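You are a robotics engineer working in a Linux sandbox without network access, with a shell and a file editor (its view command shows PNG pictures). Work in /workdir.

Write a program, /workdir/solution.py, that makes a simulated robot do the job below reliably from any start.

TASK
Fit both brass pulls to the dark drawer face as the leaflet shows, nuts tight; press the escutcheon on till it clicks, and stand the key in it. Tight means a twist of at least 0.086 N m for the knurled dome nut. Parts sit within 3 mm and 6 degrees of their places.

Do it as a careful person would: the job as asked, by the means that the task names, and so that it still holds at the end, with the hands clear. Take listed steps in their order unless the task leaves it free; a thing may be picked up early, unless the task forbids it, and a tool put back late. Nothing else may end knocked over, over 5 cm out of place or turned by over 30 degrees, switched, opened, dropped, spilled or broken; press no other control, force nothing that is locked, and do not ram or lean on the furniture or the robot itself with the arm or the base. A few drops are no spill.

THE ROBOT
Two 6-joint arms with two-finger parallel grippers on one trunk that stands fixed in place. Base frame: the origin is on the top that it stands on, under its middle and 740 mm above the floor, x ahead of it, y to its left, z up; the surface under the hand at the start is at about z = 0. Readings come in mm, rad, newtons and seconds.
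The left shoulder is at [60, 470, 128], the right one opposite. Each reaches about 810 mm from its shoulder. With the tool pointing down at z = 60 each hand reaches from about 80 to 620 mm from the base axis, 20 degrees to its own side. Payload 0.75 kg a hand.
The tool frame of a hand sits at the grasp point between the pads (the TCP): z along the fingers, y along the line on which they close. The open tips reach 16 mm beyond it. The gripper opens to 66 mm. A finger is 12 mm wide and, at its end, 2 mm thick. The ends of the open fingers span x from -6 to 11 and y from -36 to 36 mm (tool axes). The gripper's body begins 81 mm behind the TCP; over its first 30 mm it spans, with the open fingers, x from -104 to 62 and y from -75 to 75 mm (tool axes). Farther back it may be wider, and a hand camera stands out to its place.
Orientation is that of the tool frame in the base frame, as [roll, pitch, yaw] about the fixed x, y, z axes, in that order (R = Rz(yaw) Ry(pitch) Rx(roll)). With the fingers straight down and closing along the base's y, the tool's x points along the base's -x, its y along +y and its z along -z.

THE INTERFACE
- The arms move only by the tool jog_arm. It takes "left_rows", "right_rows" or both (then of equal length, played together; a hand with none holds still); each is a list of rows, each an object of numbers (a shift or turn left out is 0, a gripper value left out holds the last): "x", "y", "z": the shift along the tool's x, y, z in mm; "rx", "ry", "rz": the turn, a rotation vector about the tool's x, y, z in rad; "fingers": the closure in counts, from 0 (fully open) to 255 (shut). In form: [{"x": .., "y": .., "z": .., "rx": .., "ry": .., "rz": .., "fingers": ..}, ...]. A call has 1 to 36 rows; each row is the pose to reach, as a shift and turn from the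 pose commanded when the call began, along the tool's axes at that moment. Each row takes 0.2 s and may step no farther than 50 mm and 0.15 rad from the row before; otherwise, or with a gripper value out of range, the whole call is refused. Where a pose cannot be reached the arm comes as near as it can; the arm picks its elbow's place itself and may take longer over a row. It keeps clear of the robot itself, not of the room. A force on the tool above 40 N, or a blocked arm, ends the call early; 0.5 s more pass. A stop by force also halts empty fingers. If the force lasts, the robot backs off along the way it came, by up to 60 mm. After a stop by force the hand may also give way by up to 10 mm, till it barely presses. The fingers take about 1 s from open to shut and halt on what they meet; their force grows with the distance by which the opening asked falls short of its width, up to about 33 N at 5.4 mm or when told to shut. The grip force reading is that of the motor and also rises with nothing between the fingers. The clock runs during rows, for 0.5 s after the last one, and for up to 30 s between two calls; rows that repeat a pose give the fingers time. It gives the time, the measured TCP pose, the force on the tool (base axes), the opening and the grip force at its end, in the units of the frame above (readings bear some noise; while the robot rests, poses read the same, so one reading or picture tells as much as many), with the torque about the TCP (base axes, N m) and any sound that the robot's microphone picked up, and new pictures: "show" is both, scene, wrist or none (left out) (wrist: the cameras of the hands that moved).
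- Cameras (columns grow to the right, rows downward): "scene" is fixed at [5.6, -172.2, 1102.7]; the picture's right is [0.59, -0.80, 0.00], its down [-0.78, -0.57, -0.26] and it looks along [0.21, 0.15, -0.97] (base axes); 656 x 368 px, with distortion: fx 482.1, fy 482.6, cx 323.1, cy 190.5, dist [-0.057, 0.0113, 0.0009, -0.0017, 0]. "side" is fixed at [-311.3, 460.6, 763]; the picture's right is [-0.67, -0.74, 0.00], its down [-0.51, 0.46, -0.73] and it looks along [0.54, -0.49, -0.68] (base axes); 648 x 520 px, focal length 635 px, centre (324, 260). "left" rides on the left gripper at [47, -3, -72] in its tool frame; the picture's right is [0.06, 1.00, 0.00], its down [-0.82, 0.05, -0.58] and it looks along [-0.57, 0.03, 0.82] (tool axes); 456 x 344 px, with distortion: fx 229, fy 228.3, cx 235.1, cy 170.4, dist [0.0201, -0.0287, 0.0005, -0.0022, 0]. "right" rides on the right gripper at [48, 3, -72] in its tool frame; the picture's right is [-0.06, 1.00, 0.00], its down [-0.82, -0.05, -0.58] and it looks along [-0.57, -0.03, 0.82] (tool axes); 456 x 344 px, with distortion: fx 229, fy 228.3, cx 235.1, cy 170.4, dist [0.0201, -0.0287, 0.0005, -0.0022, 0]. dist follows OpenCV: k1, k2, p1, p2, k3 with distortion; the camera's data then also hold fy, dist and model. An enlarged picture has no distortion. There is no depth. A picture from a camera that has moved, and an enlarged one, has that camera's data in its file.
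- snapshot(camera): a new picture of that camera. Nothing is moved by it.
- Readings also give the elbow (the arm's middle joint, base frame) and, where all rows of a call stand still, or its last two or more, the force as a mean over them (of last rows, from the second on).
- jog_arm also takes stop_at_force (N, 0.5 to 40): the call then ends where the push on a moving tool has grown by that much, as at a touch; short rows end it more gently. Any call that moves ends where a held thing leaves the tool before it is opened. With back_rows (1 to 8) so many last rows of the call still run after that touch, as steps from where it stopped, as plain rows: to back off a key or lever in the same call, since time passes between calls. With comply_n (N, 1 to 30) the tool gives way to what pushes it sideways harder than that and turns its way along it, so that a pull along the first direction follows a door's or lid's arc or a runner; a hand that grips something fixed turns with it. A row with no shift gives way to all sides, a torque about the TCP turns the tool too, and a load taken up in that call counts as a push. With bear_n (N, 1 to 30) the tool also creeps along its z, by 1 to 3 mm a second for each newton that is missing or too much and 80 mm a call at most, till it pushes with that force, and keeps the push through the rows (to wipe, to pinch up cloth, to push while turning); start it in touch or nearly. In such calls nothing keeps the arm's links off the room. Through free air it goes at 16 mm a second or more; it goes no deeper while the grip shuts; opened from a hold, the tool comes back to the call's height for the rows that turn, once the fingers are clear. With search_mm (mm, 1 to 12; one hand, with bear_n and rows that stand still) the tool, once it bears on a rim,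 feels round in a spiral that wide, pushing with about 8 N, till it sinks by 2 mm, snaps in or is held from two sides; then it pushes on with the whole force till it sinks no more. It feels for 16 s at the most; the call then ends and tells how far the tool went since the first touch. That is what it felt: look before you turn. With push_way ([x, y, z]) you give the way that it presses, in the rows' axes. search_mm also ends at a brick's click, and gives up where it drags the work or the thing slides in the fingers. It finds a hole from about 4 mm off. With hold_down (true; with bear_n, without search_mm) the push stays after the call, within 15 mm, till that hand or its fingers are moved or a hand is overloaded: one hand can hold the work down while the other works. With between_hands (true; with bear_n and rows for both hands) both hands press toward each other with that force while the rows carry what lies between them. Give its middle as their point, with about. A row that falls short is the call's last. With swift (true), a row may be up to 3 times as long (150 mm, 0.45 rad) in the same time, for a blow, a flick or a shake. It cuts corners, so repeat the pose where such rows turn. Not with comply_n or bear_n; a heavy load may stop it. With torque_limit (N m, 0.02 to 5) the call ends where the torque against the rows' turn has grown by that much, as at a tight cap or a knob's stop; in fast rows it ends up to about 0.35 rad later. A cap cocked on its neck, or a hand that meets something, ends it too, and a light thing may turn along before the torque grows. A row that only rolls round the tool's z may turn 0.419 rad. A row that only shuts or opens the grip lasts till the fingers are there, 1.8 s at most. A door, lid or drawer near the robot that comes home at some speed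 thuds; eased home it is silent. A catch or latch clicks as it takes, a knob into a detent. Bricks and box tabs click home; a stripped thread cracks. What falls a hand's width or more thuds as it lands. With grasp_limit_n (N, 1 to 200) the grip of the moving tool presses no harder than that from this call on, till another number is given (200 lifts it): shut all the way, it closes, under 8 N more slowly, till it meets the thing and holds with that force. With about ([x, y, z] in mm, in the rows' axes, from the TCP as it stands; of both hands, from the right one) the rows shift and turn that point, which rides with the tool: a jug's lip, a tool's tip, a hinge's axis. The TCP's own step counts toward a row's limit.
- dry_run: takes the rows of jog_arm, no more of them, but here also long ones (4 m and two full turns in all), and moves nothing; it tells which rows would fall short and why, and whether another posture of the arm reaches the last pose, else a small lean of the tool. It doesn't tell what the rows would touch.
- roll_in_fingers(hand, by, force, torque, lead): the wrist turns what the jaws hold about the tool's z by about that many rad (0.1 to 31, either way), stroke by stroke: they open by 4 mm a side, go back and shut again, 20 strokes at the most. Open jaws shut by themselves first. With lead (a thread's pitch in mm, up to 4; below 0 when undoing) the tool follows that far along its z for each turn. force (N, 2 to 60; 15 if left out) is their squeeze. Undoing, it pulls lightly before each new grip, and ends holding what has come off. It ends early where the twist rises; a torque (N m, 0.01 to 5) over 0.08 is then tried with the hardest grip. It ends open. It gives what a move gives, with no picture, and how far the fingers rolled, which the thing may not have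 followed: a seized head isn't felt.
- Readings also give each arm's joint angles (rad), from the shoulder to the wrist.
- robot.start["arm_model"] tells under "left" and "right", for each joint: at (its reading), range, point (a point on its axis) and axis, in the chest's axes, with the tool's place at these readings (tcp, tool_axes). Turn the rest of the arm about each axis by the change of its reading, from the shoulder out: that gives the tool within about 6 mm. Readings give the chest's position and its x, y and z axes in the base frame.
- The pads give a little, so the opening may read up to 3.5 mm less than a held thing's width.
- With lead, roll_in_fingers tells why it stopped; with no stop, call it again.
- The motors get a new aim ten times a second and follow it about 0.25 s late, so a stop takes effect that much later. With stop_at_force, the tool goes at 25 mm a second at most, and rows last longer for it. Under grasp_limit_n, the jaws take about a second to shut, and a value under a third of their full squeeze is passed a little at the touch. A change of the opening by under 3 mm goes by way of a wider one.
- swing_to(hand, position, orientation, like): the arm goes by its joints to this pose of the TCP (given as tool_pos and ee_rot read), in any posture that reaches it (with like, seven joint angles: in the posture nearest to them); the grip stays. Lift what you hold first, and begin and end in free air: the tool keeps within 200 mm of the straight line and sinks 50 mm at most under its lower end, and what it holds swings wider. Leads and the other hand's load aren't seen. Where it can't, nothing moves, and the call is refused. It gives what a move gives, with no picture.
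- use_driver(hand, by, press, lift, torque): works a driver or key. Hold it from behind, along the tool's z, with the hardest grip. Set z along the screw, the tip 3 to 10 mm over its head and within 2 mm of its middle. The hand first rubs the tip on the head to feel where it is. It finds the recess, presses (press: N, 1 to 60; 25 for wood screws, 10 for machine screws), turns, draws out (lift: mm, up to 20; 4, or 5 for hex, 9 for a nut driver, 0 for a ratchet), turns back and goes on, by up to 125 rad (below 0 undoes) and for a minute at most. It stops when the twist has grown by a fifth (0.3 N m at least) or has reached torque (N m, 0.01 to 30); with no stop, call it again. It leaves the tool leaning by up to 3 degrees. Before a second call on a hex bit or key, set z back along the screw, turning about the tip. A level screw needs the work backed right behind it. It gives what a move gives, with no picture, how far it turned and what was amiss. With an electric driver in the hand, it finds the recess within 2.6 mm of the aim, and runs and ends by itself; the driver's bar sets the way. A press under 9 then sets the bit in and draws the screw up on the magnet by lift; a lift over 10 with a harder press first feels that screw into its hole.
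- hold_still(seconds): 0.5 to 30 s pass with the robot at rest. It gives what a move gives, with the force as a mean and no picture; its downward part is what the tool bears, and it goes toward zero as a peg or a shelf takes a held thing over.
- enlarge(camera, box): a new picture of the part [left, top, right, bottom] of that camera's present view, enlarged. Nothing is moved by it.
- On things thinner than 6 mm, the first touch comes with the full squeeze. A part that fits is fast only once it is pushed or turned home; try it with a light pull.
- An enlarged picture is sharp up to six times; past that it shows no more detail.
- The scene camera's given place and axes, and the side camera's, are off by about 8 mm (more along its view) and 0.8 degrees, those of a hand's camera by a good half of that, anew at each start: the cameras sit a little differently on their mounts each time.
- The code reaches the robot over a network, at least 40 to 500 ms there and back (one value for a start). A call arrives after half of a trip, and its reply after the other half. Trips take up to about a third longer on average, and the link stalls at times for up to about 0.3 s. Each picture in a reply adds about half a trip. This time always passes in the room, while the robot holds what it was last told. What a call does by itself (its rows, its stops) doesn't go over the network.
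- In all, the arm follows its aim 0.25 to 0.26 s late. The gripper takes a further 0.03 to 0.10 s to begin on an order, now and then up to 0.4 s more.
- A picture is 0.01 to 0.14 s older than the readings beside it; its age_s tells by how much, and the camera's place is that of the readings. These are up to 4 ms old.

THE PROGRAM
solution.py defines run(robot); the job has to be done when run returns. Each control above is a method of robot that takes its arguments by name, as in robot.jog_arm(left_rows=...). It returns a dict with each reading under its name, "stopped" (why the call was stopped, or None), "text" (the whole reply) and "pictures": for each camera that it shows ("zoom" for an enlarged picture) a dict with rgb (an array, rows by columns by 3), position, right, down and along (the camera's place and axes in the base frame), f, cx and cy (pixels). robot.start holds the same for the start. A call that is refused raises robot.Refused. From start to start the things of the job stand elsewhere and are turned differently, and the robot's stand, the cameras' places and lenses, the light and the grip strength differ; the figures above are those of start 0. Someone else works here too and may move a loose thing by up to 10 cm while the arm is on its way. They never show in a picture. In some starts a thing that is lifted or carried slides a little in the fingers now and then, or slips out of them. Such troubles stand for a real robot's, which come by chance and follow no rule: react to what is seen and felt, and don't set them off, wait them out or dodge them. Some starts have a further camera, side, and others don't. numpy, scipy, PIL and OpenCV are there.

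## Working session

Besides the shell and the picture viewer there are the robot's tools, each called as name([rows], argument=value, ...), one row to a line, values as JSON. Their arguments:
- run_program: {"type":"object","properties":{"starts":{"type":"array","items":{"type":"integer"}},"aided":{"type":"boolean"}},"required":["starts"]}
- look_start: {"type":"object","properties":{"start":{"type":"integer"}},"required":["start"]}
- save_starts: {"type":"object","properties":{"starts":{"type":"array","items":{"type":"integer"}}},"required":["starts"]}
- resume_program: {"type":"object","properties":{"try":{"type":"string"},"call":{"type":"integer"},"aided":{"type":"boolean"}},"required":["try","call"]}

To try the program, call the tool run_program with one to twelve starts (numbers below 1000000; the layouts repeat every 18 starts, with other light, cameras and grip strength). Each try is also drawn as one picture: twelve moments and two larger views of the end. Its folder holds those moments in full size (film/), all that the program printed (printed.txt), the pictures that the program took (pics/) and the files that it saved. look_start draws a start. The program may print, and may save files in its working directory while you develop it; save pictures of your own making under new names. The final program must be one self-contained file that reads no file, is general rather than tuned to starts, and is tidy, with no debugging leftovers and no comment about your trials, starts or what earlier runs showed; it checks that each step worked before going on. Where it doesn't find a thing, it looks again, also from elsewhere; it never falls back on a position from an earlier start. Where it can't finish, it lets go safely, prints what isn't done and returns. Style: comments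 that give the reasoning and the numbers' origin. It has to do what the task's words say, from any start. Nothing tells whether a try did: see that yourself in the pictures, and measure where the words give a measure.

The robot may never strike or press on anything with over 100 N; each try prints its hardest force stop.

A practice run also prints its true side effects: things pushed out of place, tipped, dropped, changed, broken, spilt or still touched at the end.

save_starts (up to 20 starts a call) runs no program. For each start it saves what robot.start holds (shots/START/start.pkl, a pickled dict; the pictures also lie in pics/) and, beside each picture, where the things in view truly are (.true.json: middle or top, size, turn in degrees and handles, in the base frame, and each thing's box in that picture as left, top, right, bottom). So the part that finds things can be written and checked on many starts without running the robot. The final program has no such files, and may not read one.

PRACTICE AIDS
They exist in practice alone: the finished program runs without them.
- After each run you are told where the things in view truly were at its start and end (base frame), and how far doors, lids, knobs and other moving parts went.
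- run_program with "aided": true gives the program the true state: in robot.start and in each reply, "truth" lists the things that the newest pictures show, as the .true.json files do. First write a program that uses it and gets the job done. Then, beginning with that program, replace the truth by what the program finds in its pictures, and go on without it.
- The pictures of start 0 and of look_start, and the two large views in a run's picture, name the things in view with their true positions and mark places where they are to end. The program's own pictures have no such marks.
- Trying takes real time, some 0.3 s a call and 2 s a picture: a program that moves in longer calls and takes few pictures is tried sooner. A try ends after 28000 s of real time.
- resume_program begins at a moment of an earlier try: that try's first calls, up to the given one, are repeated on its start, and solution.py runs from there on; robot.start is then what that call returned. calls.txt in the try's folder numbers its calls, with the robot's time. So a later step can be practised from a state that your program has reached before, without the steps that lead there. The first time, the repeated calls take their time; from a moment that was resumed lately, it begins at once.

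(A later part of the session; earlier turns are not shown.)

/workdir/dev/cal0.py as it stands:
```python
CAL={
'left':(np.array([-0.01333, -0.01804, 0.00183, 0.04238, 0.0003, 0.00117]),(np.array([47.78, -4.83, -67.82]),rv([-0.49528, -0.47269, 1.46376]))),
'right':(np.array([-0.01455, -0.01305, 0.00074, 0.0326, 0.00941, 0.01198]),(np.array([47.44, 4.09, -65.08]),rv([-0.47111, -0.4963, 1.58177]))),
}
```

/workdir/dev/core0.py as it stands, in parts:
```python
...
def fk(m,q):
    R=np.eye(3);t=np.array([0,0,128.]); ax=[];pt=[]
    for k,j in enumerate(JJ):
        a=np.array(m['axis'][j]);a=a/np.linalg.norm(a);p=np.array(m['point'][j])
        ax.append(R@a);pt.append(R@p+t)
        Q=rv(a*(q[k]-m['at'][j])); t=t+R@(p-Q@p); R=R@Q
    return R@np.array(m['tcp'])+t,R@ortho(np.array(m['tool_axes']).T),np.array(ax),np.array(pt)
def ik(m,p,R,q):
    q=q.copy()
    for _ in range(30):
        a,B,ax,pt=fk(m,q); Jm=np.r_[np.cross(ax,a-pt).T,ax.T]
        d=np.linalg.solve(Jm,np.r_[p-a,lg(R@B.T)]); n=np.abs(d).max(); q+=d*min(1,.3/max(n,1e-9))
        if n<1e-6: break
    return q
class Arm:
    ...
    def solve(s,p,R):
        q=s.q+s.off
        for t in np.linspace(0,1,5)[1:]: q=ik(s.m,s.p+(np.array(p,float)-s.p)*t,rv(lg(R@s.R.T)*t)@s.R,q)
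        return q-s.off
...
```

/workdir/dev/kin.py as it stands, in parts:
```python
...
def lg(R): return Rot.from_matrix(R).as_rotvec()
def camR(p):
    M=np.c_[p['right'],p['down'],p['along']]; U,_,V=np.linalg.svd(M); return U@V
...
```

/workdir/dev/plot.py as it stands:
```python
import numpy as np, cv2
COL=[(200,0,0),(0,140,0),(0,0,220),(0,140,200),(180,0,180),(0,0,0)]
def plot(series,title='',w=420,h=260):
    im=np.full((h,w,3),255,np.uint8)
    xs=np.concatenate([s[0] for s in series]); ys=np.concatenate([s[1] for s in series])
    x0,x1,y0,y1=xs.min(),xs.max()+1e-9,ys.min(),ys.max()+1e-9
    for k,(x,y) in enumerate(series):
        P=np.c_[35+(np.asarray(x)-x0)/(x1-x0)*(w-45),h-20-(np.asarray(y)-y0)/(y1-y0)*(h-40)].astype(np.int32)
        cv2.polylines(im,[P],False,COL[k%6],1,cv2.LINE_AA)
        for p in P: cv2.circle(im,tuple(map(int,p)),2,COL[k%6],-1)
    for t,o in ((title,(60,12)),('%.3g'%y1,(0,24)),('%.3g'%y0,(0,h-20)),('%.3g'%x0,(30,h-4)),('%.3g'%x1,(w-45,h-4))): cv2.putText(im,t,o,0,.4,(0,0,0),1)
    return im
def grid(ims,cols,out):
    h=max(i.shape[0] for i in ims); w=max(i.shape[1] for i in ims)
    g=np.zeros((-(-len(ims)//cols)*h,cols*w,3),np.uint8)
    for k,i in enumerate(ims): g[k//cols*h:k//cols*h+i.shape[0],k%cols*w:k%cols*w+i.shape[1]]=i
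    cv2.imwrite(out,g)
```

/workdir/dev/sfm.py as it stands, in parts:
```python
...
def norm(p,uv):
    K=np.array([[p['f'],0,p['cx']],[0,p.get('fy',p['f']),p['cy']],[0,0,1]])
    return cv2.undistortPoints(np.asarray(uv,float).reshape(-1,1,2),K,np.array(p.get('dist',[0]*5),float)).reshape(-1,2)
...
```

```bash
cd /workdir; python3 - <<'EOF'
import sys; sys.path.insert(0,'dev')
from kin import *
for run in ('runs/004_start0',):
  LOG=pickle.load(open(run+'/log.pkl','rb'))
  for h in ('left','right'):
    for p in [p for p in LOG if p['tag']=='cal' and p['hand']==h][:14]:
        print(h,(p['R'].T@(p['position']-p['p'])).round(2),(1000*lg(p['R'].T@camR(p))).round(1),p['q'][J].round(2))
EOF
python3 - <<'EOF'
import sys; sys.path.insert(0,'dev')
from plot import *; import pickle
L=pickle.load(open('runs/007_start0/log.pkl','rb'))
Z=[(i,p) for i,p in enumerate(L) if p.get('box') is not None and p['tag']!='fing']
ims=[]
for i,p in Z:
    im=p['rgb'][:,:,::-1].copy(); cv2.putText(im,'%d %s'%(i,p['tag']),(3,14),0,.5,(0,255,0),1); ims.append(im)
print(len(ims))
grid(ims[:12],3,'v/a.png'); grid(ims[12:24],3,'v/b.png'); grid(ims[24:],3,'v/c.png')
EOF
```

```text
left [ 46.87  -3.58 -71.14] [-488.2 -461.5 1460.8] [0.78 0.63 1.   0.28 1.83 0.81]
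left [ 47.11  -3.63 -70.98] [-490.5 -460.5 1460.7] [ 0.76  0.13  1.6  -0.04  1.71  0.76]
left [ 46.92  -3.65 -71.25] [-488.4 -460.  1460.5] [ 0.98  0.76  0.5  -0.    1.91  0.97]
left [ 46.79  -2.89 -70.95] [-488.6 -461.2 1460.4] [0.93 0.04 1.86 0.19 1.18 0.07]
left [ 46.69  -2.19 -71.1 ] [-488.1 -463.4 1459.6] [ 0.74  0.53  0.89  0.29  2.04 -0.74]
left [ 47.1   -2.53 -71.06] [-490.4 -458.7 1454.6] [ 0.92  0.33  1.43 -0.05  1.52 -0.65]
left [ 47.71  -3.79 -70.73] [-491.7 -459.3 1460.7] [ 0.66 -0.22  1.84  0.    1.54  1.25]
left [ 46.93  -3.86 -70.95] [-488.4 -462.7 1461.6] [ 1.04  0.3   1.39 -0.21  1.58  1.06]
left [ 46.73  -3.65 -71.12] [-489.6 -460.3 1460.6] [ 0.62 -0.06  1.77  0.23  1.78  0.63]
left [ 46.95  -3.71 -71.05] [-489.1 -460.6 1460.8] [ 1.19  0.38  1.24 -0.18  1.62  1.18]
left [ 47.29  -3.61 -70.81] [-489.3 -461.8 1460.9] [ 1.07  0.33  1.43 -0.01  1.41  1.08]
left [ 47.54  -3.36 -70.97] [-489.  -461.5 1460.6] [ 0.56 -0.42  2.19  0.2   1.33  0.52]
left [ 46.63  -3.84 -71.15] [-488.4 -460.7 1461.2] [0.43 0.06 1.72 0.17 1.74 0.43]
left [ 46.96  -3.67 -70.96] [-488.1 -460.3 1461.6] [0.77 0.29 1.28 0.01 1.61 0.77]
right [ 47.96   2.54 -72.35] [-467.3 -496.6 1576.5] [0.59 0.12 1.61 0.22 1.74 0.59]
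right [ 47.78   2.54 -72.55] [-468.  -496.2 1575.1] [0.88 0.45 1.24 0.19 1.52 0.87]
right [ 47.65   2.43 -72.35] [-468.  -497.5 1574.5] [0.65 0.04 1.55 0.   1.57 0.65]
right [ 47.48   2.69 -72.65] [-468.4 -495.7 1575.3] [ 0.66  0.02  1.61  0.02  1.39 -0.14]
right [ 47.81   3.47 -72.33] [-470.6 -498.1 1575.8] [ 0.24  0.06  1.73  0.09  1.74 -1.33]
right [ 47.45   3.18 -72.59] [-469.3 -497.8 1575.5] [ 0.8  -0.03  1.9   0.23  1.2  -0.85]
right [ 47.39   2.4  -72.72] [-468.  -496.4 1575.5] [0.76 0.22 1.6  0.   1.34 1.35]
right [ 47.52   2.55 -72.68] [-467.8 -497.7 1575.6] [ 1.09  0.29  1.21 -0.18  1.65  1.08]
right [ 47.99   2.54 -72.44] [-468.2 -497.6 1575.6] [0.53 0.32 1.32 0.2  1.86 0.55]
right [ 47.76   2.85 -72.44] [-468.  -498.1 1574.5] [1.08 0.33 1.28 0.18 1.65 1.08]
right [ 47.54   2.67 -72.65] [-468.4 -496.5 1576.5] [ 0.61 -0.08  1.92 -0.    1.32  0.61]
right [ 47.49   2.26 -72.5 ] [-466.9 -497.2 1575. ] [ 0.57 -0.08  1.86 -0.29  1.38  0.62]
right [ 47.77   2.89 -72.82] [-466.  -495.1 1575.8] [0.61 0.42 1.29 0.22 1.78 0.62]
right [ 47.29   2.28 -72.58] [-467.6 -496.5 1574.6] [ 0.96  0.26  1.39 -0.22  1.62  0.96]
29
```

View /workdir/v/a.png

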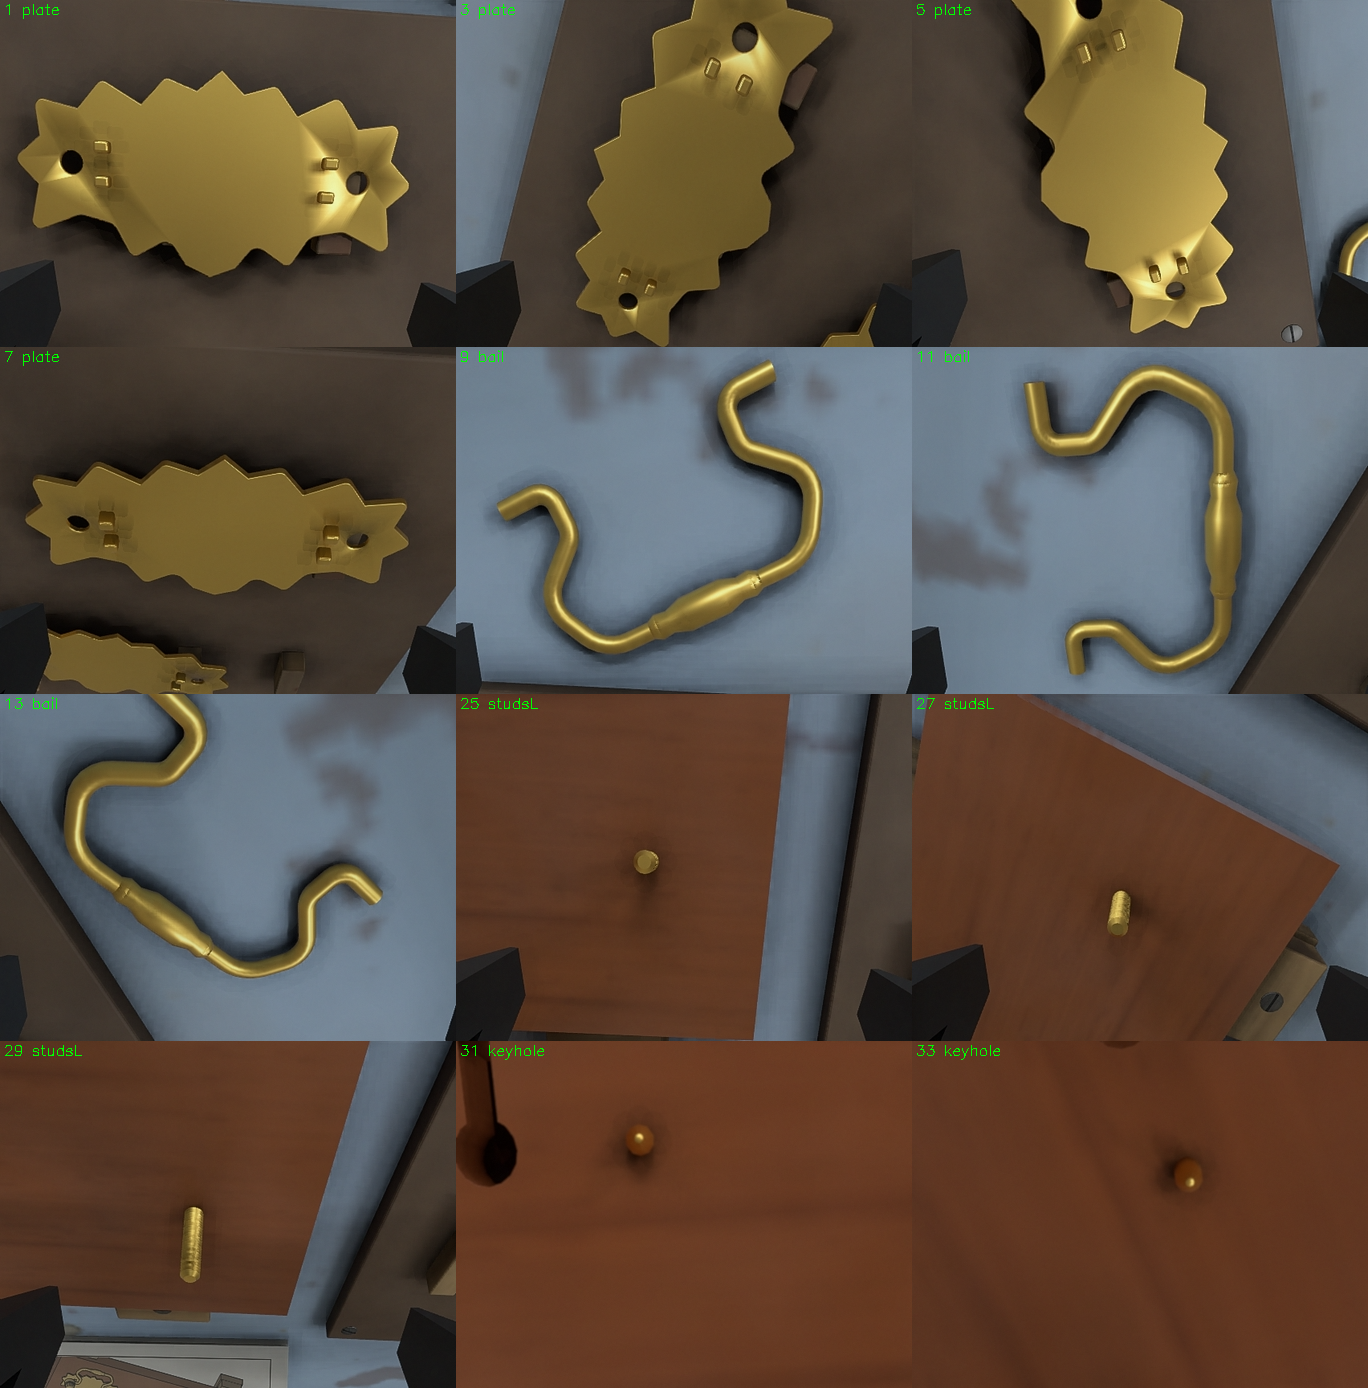

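View /workdir/v/b.png

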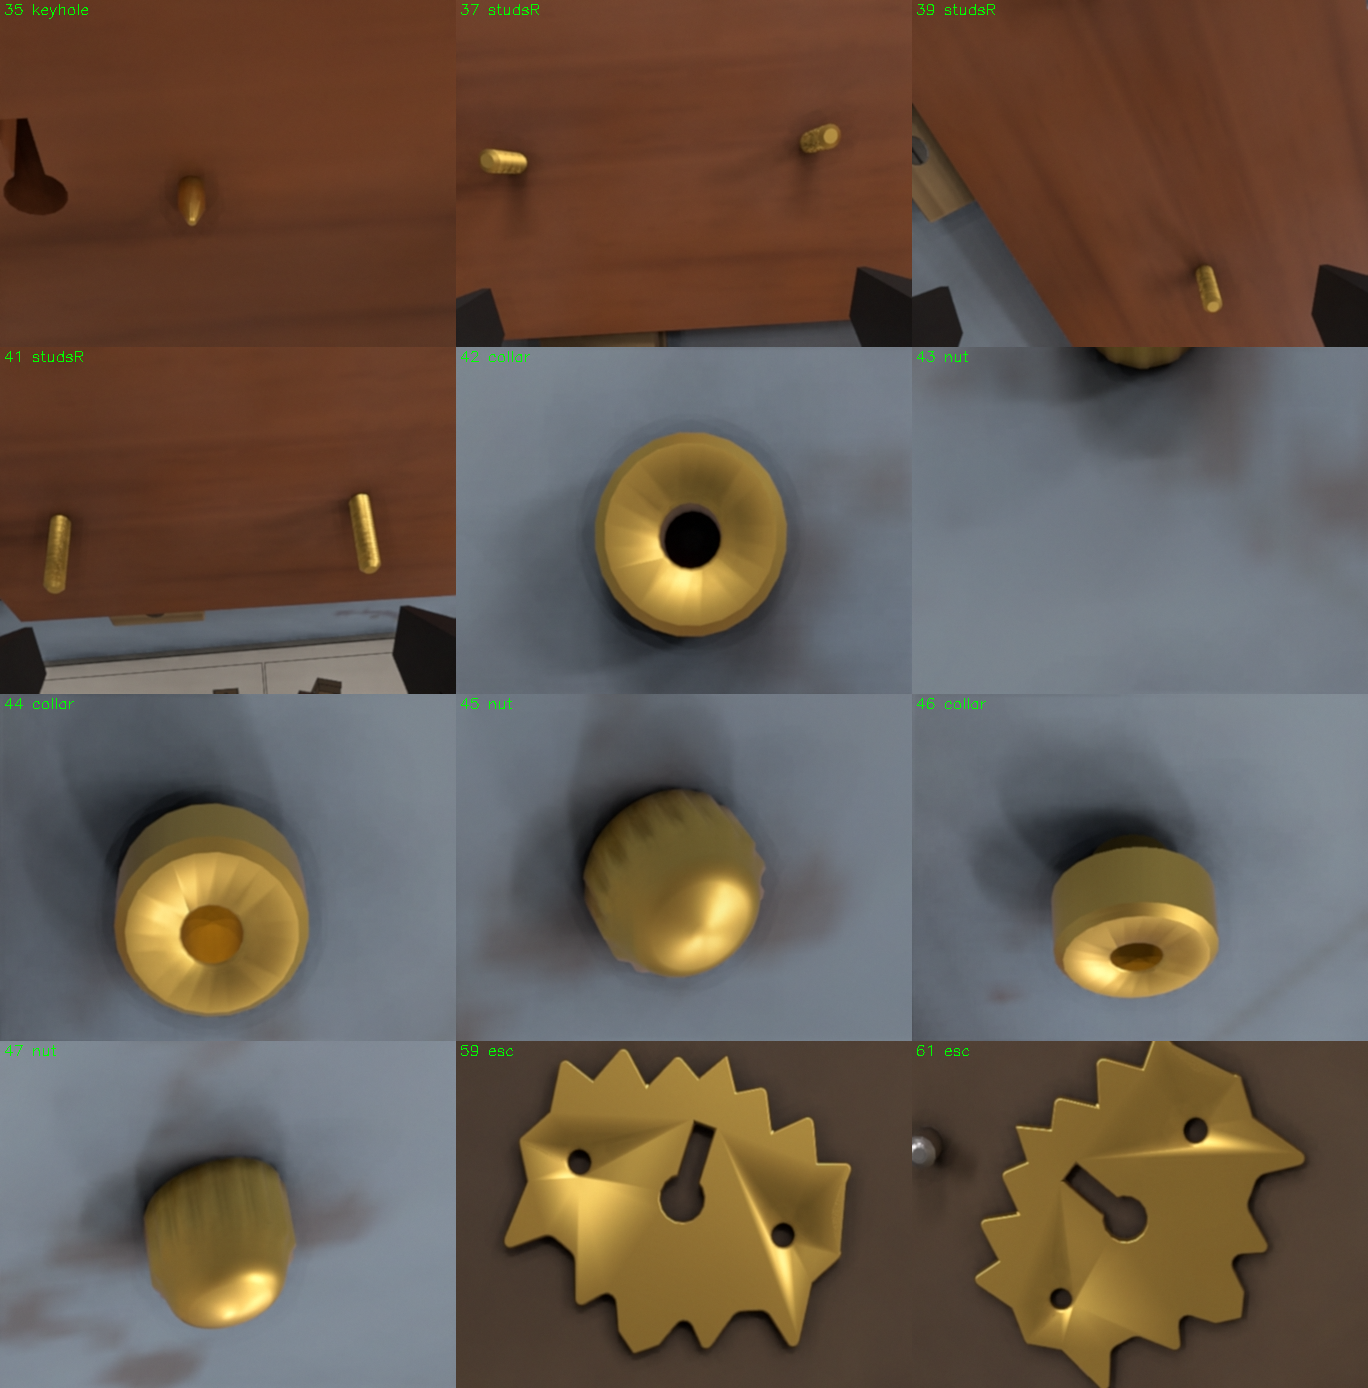

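View /workdir/v/c.png

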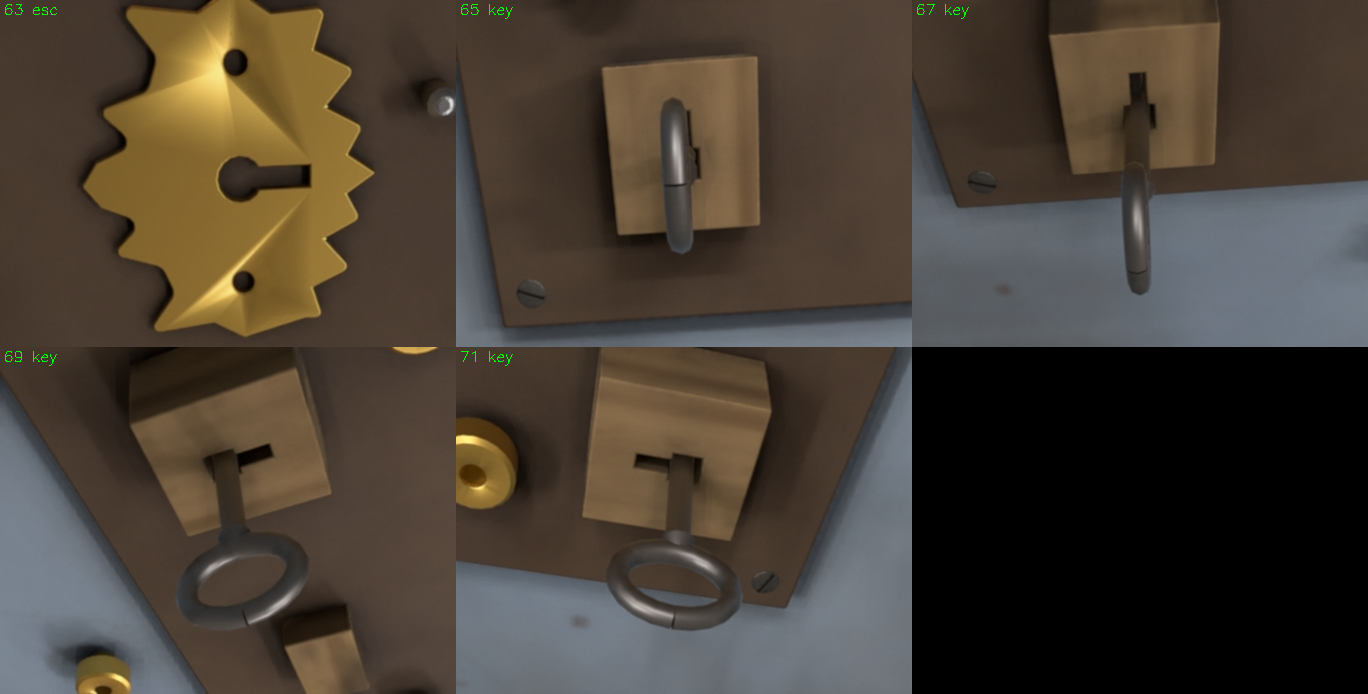

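```bash
cd /workdir
python3 - <<'EOF'
import sys; sys.path.insert(0,'dev')
from plot import *; import pickle
ims=[]
for s in range(18):
    d=pickle.load(open(f'shots/{s}/start.pkl','rb'))
    for h in ('left','right'):
        rgb=d['pictures'][h]['rgb']; f=cv2.GaussianBlur(rgb.astype(np.float32),(0,0),.7)
        m=(f[...,2]>f[...,0]*1.1)&(f[...,2]>90); lf=(f.min(2)>120)&(f[...,0]>f[...,2]*.93); bd=(f[...,0]>1.5*f[...,1])&(f[...,0]>70)
        print(s,h[0],np.median(f[m],0).round(),np.median(f[bd],0).round() if bd.any() else '',np.median(f[300:,20:60].reshape(-1,3),0).round(),end=' | ')
        g=(np.minimum(f[...,0],f[...,1])-f[...,2])/(f.max(2)+15)
        o=cv2.applyColorMap(np.clip(g/.6*255,0,255).astype(np.uint8),cv2.COLORMAP_JET)
        if (s+(h=='left'))%2 and s<16: ims.append(np.vstack([rgb[:170,:,::-1],o[:170]]))
    print()
grid(ims[:12],3,'v/a.png')
EOF
```

```text
0 l [120. 135. 148.] [106.  64.  41.] [19. 20. 20.] | 0 r [121. 130. 140.] [119.  69.  44.] [29. 28. 27.] | 
1 l [143. 154. 165.] [127.  73.  45.] [22. 22. 21.] | 1 r [108. 118. 130.] [130.  76.  50.] [17. 17. 18.] | 
2 l [140. 153. 167.] [120.  71.  46.] [16. 16. 17.] | 2 r [120. 132. 144.] [121.  72.  47.] [23. 23. 23.] | 
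3 l [120. 137. 152.] [105.  63.  42.] [27. 29. 30.] | 3 r [130. 143. 153.] [125.  75.  50.] [23. 23. 23.] | 
4 l [158. 169. 181.] [138.  71.  68.] [21. 21. 21.] | 4 r [122. 133. 146.] [109.  65.  42.] [27. 27. 27.] | 
5 l [125. 138. 152.] [105.  62.  41.] [16. 16. 17.] | 5 r [138. 144. 155.] [125.  70.  46.] [36. 33. 31.] | 
6 l [134. 144. 153.] [131.  75.  46.] [31. 29. 28.] | 6 r [114. 120. 128.] [129.  72.  44.] [20. 18. 17.] | 
7 l [142. 148. 158.] [138.  77.  49.] [22. 20. 20.] | 7 r [125. 136. 153.] [121.  71.  48.] [28. 27. 28.] | 
8 l [125. 134. 144.] [118.  67.  41.] [16. 15. 15.] | 8 r [143. 152. 163.] [136.  79.  51.] [31. 29. 27.] | 
9 l [127. 135. 144.] [112.  63.  38.] [16. 14. 14.] | 9 r [130. 139. 147.] [119.  68.  43.] [33. 31. 29.] | 
10 l [145. 166. 185.] [133.  81.  55.] [34. 34. 34.] | 10 r [114. 129. 145.] [114.  69.  47.] [26. 26. 28.] | 
11 l [155. 169. 182.] [142.  84.  54.] [22. 21. 21.] | 11 r [105. 115. 128.] [108.  63.  40.] [17. 17. 18.] | 
12 l [122. 139. 157.] [111.  68.  45.] [27. 28. 30.] | 12 r [123. 131. 142.] [133.  77.  50.] [19. 18. 18.] | 
13 l [127. 139. 151.] [115.  67.  42.] [16. 16. 16.] | 13 r [137. 148. 159.] [131.  76.  49.] [23. 23. 22.] | 
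14 l [122. 133. 143.] [114.  65.  40.] [23. 22. 21.] | 14 r [119. 128. 136.] [123.  71.  46.] [23. 22. 21.] | 
15 l [132. 142. 149.] [116.  67.  40.] [29. 28. 26.] | 15 r [134. 145. 156.] [149.  88.  58.] [29. 29. 28.] | 
16 l [131. 141. 153.] [117.  68.  43.] [26. 25. 24.] | 16 r [125. 133. 140.]  [27. 25. 23.] | 
17 l [132. 145. 162.] [118.  70.  46.] [31. 31. 33.] | 17 r [126. 139. 154.] [126.  75.  51.] [31. 31. 33.] | 
```

View /workdir/v/a.png

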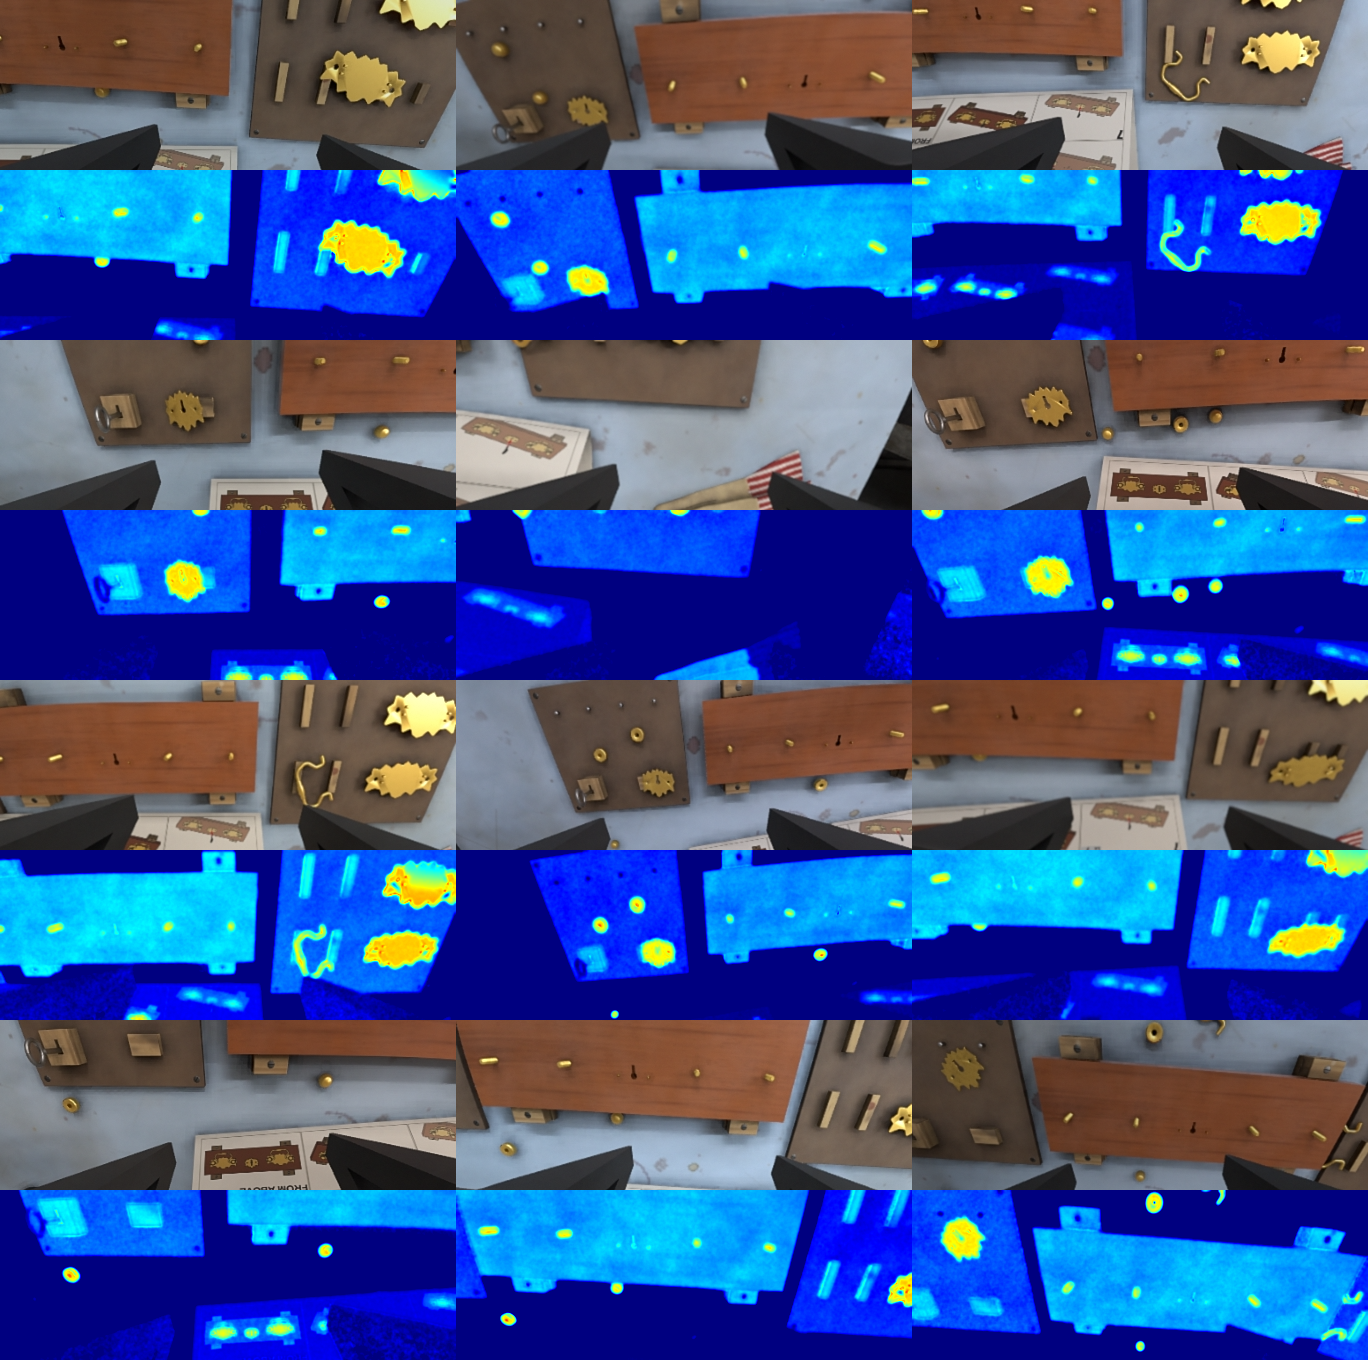

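```bash
cd /workdir; cat > dev/geo.py <<'EOF'
import sys; sys.path.insert(0,'dev')
exec(open('dev/core0.py').read()); exec(open('dev/cal0.py').read())
from plot import *
from scipy.optimize import least_squares
np.set_printoptions(precision=2,suppress=True,linewidth=170)
class V:
    def __init__(s,p,C,R):
        s.p=p; s.rgb=p['rgb']; s.C=C; s.R=R; s.K=np.array([[p['f'],0,p['cx']-.5],[0,p.get('fy',p['f']),p['cy']-.5],[0,0,1]]); s.D=np.array(p.get('dist',[0]*5),float)
    def px(s,P):
        P=np.asarray(P,float); Y=(P.reshape(-1,3)-s.C)@s.R; x=Y[:,0]/Y[:,2]; y=Y[:,1]/Y[:,2]; r=np.minimum(x*x+y*y,2); k1,k2,p1,p2,_=s.D; g=1+k1*r+k2*r*r
        o=np.c_[s.K[0,0]*(x*g+2*p1*x*y+p2*(r+2*x*x))+s.K[0,2],s.K[1,1]*(y*g+p1*(r+2*y*y)+2*p2*x*y)+s.K[1,2]]; o[Y[:,2]<5]=-1e4
        return o.reshape(P.shape[:-1]+(2,))
    def ray(s,uv):
        n=cv2.undistortPoints(np.asarray(uv,float).reshape(-1,1,2),s.K,s.D).reshape(-1,2); r=np.c_[n,np.ones(len(n))]@s.R.T; return r/np.linalg.norm(r,axis=1)[:,None]
    def hit(s,uv,z):
        r=s.ray(uv); return s.C+r*((z-s.C[2])/r[:,2])[:,None]
    def ortho(s,o,ex,ey,w,h,k):
        i,j=np.mgrid[0:int(h*k),0:int(w*k)]; P=np.array(o)+(j[...,None]/k-w/2)*np.array(ex)+(i[...,None]/k-h/2)*np.array(ey)
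        return cv2.remap(s.rgb,s.px(P).astype(np.float32),None,cv2.INTER_CUBIC)
M0=pickle.load(open('shots/0/start.pkl','rb'))
def view7(p):
    c=CAL[p['hand']][1]; return V(p,p['p']+p['R']@c[0],p['R']@c[1])
def view4(p):
    h=p['hand']; m=M0['arm_model'][h]; q=ik(m,p['p'],p['R'],p['q'][JJ]); a,B=fk(m,q+CAL[h][0])[:2]; c=CAL[h][1]; return V(p,a+B@c[0],B@c[1])
L7=pickle.load(open('runs/007_start0/log.pkl','rb')); L4=[p for p in pickle.load(open('runs/004_start0/log.pkl','rb')) if p['tag']=='cal']
def tri(obs):
    A=np.zeros((3,3));b=np.zeros(3)
    for v,uv in obs:
        r=v.ray([uv])[0]; M=np.eye(3)-np.outer(r,r); A+=M;b+=M@v.C
    x=np.linalg.solve(A,b); return x,[round(float(np.linalg.norm(np.cross(x-v.C,v.ray([uv])[0]))),2) for v,uv in obs]
EOF
cat > dev/g1.py <<'EOF'
exec(open('dev/geo.py').read())
v=lambda i:view7(L7[i])
print('stud top L',tri([(v(25),(646-456,862-694)),(v(27),(1118-912,928-694))]))
print('stud top R',tri([(v(37),(830-456,135)),(v(41),(370,567-347))]),tri([(v(37),(488-456,160)),(v(41),(55,586-347))]))
print('stud foot',tri([(v(37),(811-456,142)),(v(41),(359,500-347))]))
print('pin tip',tri([(v(31),(639-456,1138-1041)),(v(33),(1190-912,1182-1041)),(v(35),(192,222))]))
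print('plate hole',tri([(v(1),(72,162)),(v(3),(628-456,301)),(v(5),(1089-912,6)),(v(7),(78,523-347))]),tri([(v(1),(357,183)),(v(3),(745-456,37)),(v(5),(1175-912,290)),(v(7),(357,540-347))]))
print('esc hole',tri([(v(59),(579-456,1161-1041)),(v(61),(1061-912,1298-1041)),(v(63),(235,62))]),tri([(v(59),(783-456,1235-1041)),(v(61),(1196-912,1130-1041)),(v(63),(243,282))]))
def med(o,w,h,k,views):
    S=[]
    for vv in views:
        im=vv.ortho(o,[0,-1,0],[-1,0,0],w,h,k).astype(np.float32); im[im.max(2)<48]=np.nan; S.append(im)
    return np.nan_to_num(np.nanmedian(S,0)).astype(np.uint8)[:,:,::-1]
VV=[view4(p) for p in L4]
def near(o,n): return sorted(VV,key=lambda a:np.linalg.norm(a.C-o-[-30,0,150]))[:n]
import warnings; warnings.simplefilter('ignore')
def mark(im,o,w,h,k):
    im=im.copy()
    for y in range(-600,600,20):
        j=int((o[1]-y+w/2)*k); cv2.line(im,(j,0),(j,6),(0,255,0)); cv2.putText(im,str(y),(j-12,16),0,.33,(0,255,0))
    for x in range(0,600,20):
        i=int((o[0]-x+h/2)*k); cv2.line(im,(0,i),(6,i),(0,255,0)); cv2.putText(im,str(x),(8,i+4),0,.33,(0,255,0))
    return im
a=mark(med(np.array([315,-110,33.]),420,190,3,near(np.array([315,-110,33.]),14)),[315,-110],420,190,3)
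b=mark(med(np.array([315,235,22.]),250,220,3,near(np.array([315,235,20.]),9)),[315,235],250,220,3)
c=mark(med(np.array([315,-405,20.]),200,220,3,near(np.array([315,-405,20.]),9)),[315,-405],200,220,3)
cv2.imwrite('v/a.png',np.vstack([np.pad(a,((0,0),(0,90),(0,0))),np.hstack([b,c])]))
EOF
python3 dev/g1.py
```

```text
stud top L (array([320.53,  41.74,  63.03]), [0.16, 0.16])
stud top R (array([ 318.74, -167.1 ,   61.18]), [0.12, 0.12]) (array([ 318.84, -242.34,   60.65]), [0.42, 0.42])
stud foot (array([ 319.19, -166.74,   41.1 ]), [0.03, 0.03])
pin tip (array([327.61, -83.69,  46.59]), [0.23, 0.22, 0.23])
plate hole (array([263.12, 232.71,  24.35]), [0.47, 0.48, 0.3, 0.64]) (array([263.93, 308.48,  23.91]), [0.24, 0.42, 0.32, 0.34])
esc hole (array([ 280.71, -398.66,   14.18]), [0.29, 0.15, 0.3]) (array([ 292.9 , -369.13,   14.55]), [0.19, 0.13, 0.26])
```

View /workdir/v/a.png

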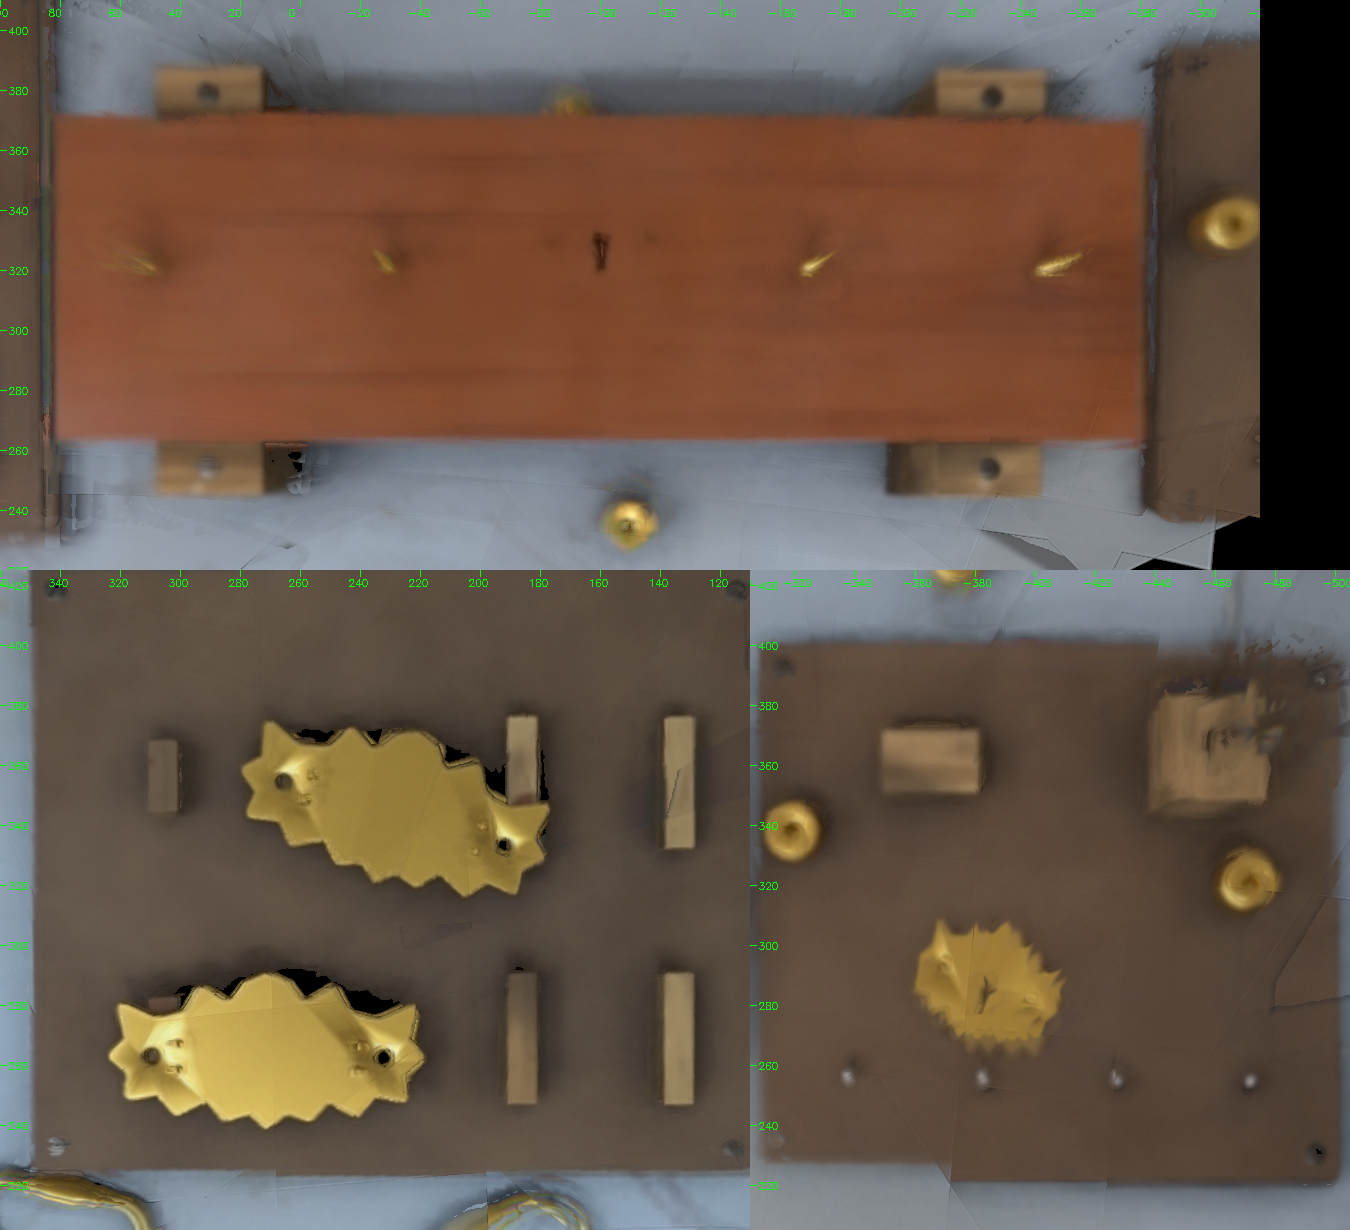

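```bash
cd /workdir; cat > dev/g2.py <<'EOF'
exec(open('dev/geo.py').read())
F=[p for p in L7 if p['tag']=='fing']
ims=[]
for p in F:
    im=(255*(p['rgb']/255.)**.5).astype(np.uint8)[:,:,::-1].copy(); cv2.putText(im,'%s %.1f'%(p['hand'],p['gap']),(3,14),0,.5,(0,255,0),1); ims.append(im)
grid([ims[i] for i in (0,1,3,4,5,9,10,11,15)],3,'v/a.png')
EOF
python3 dev/g2.py
```

```text
(no output)
```

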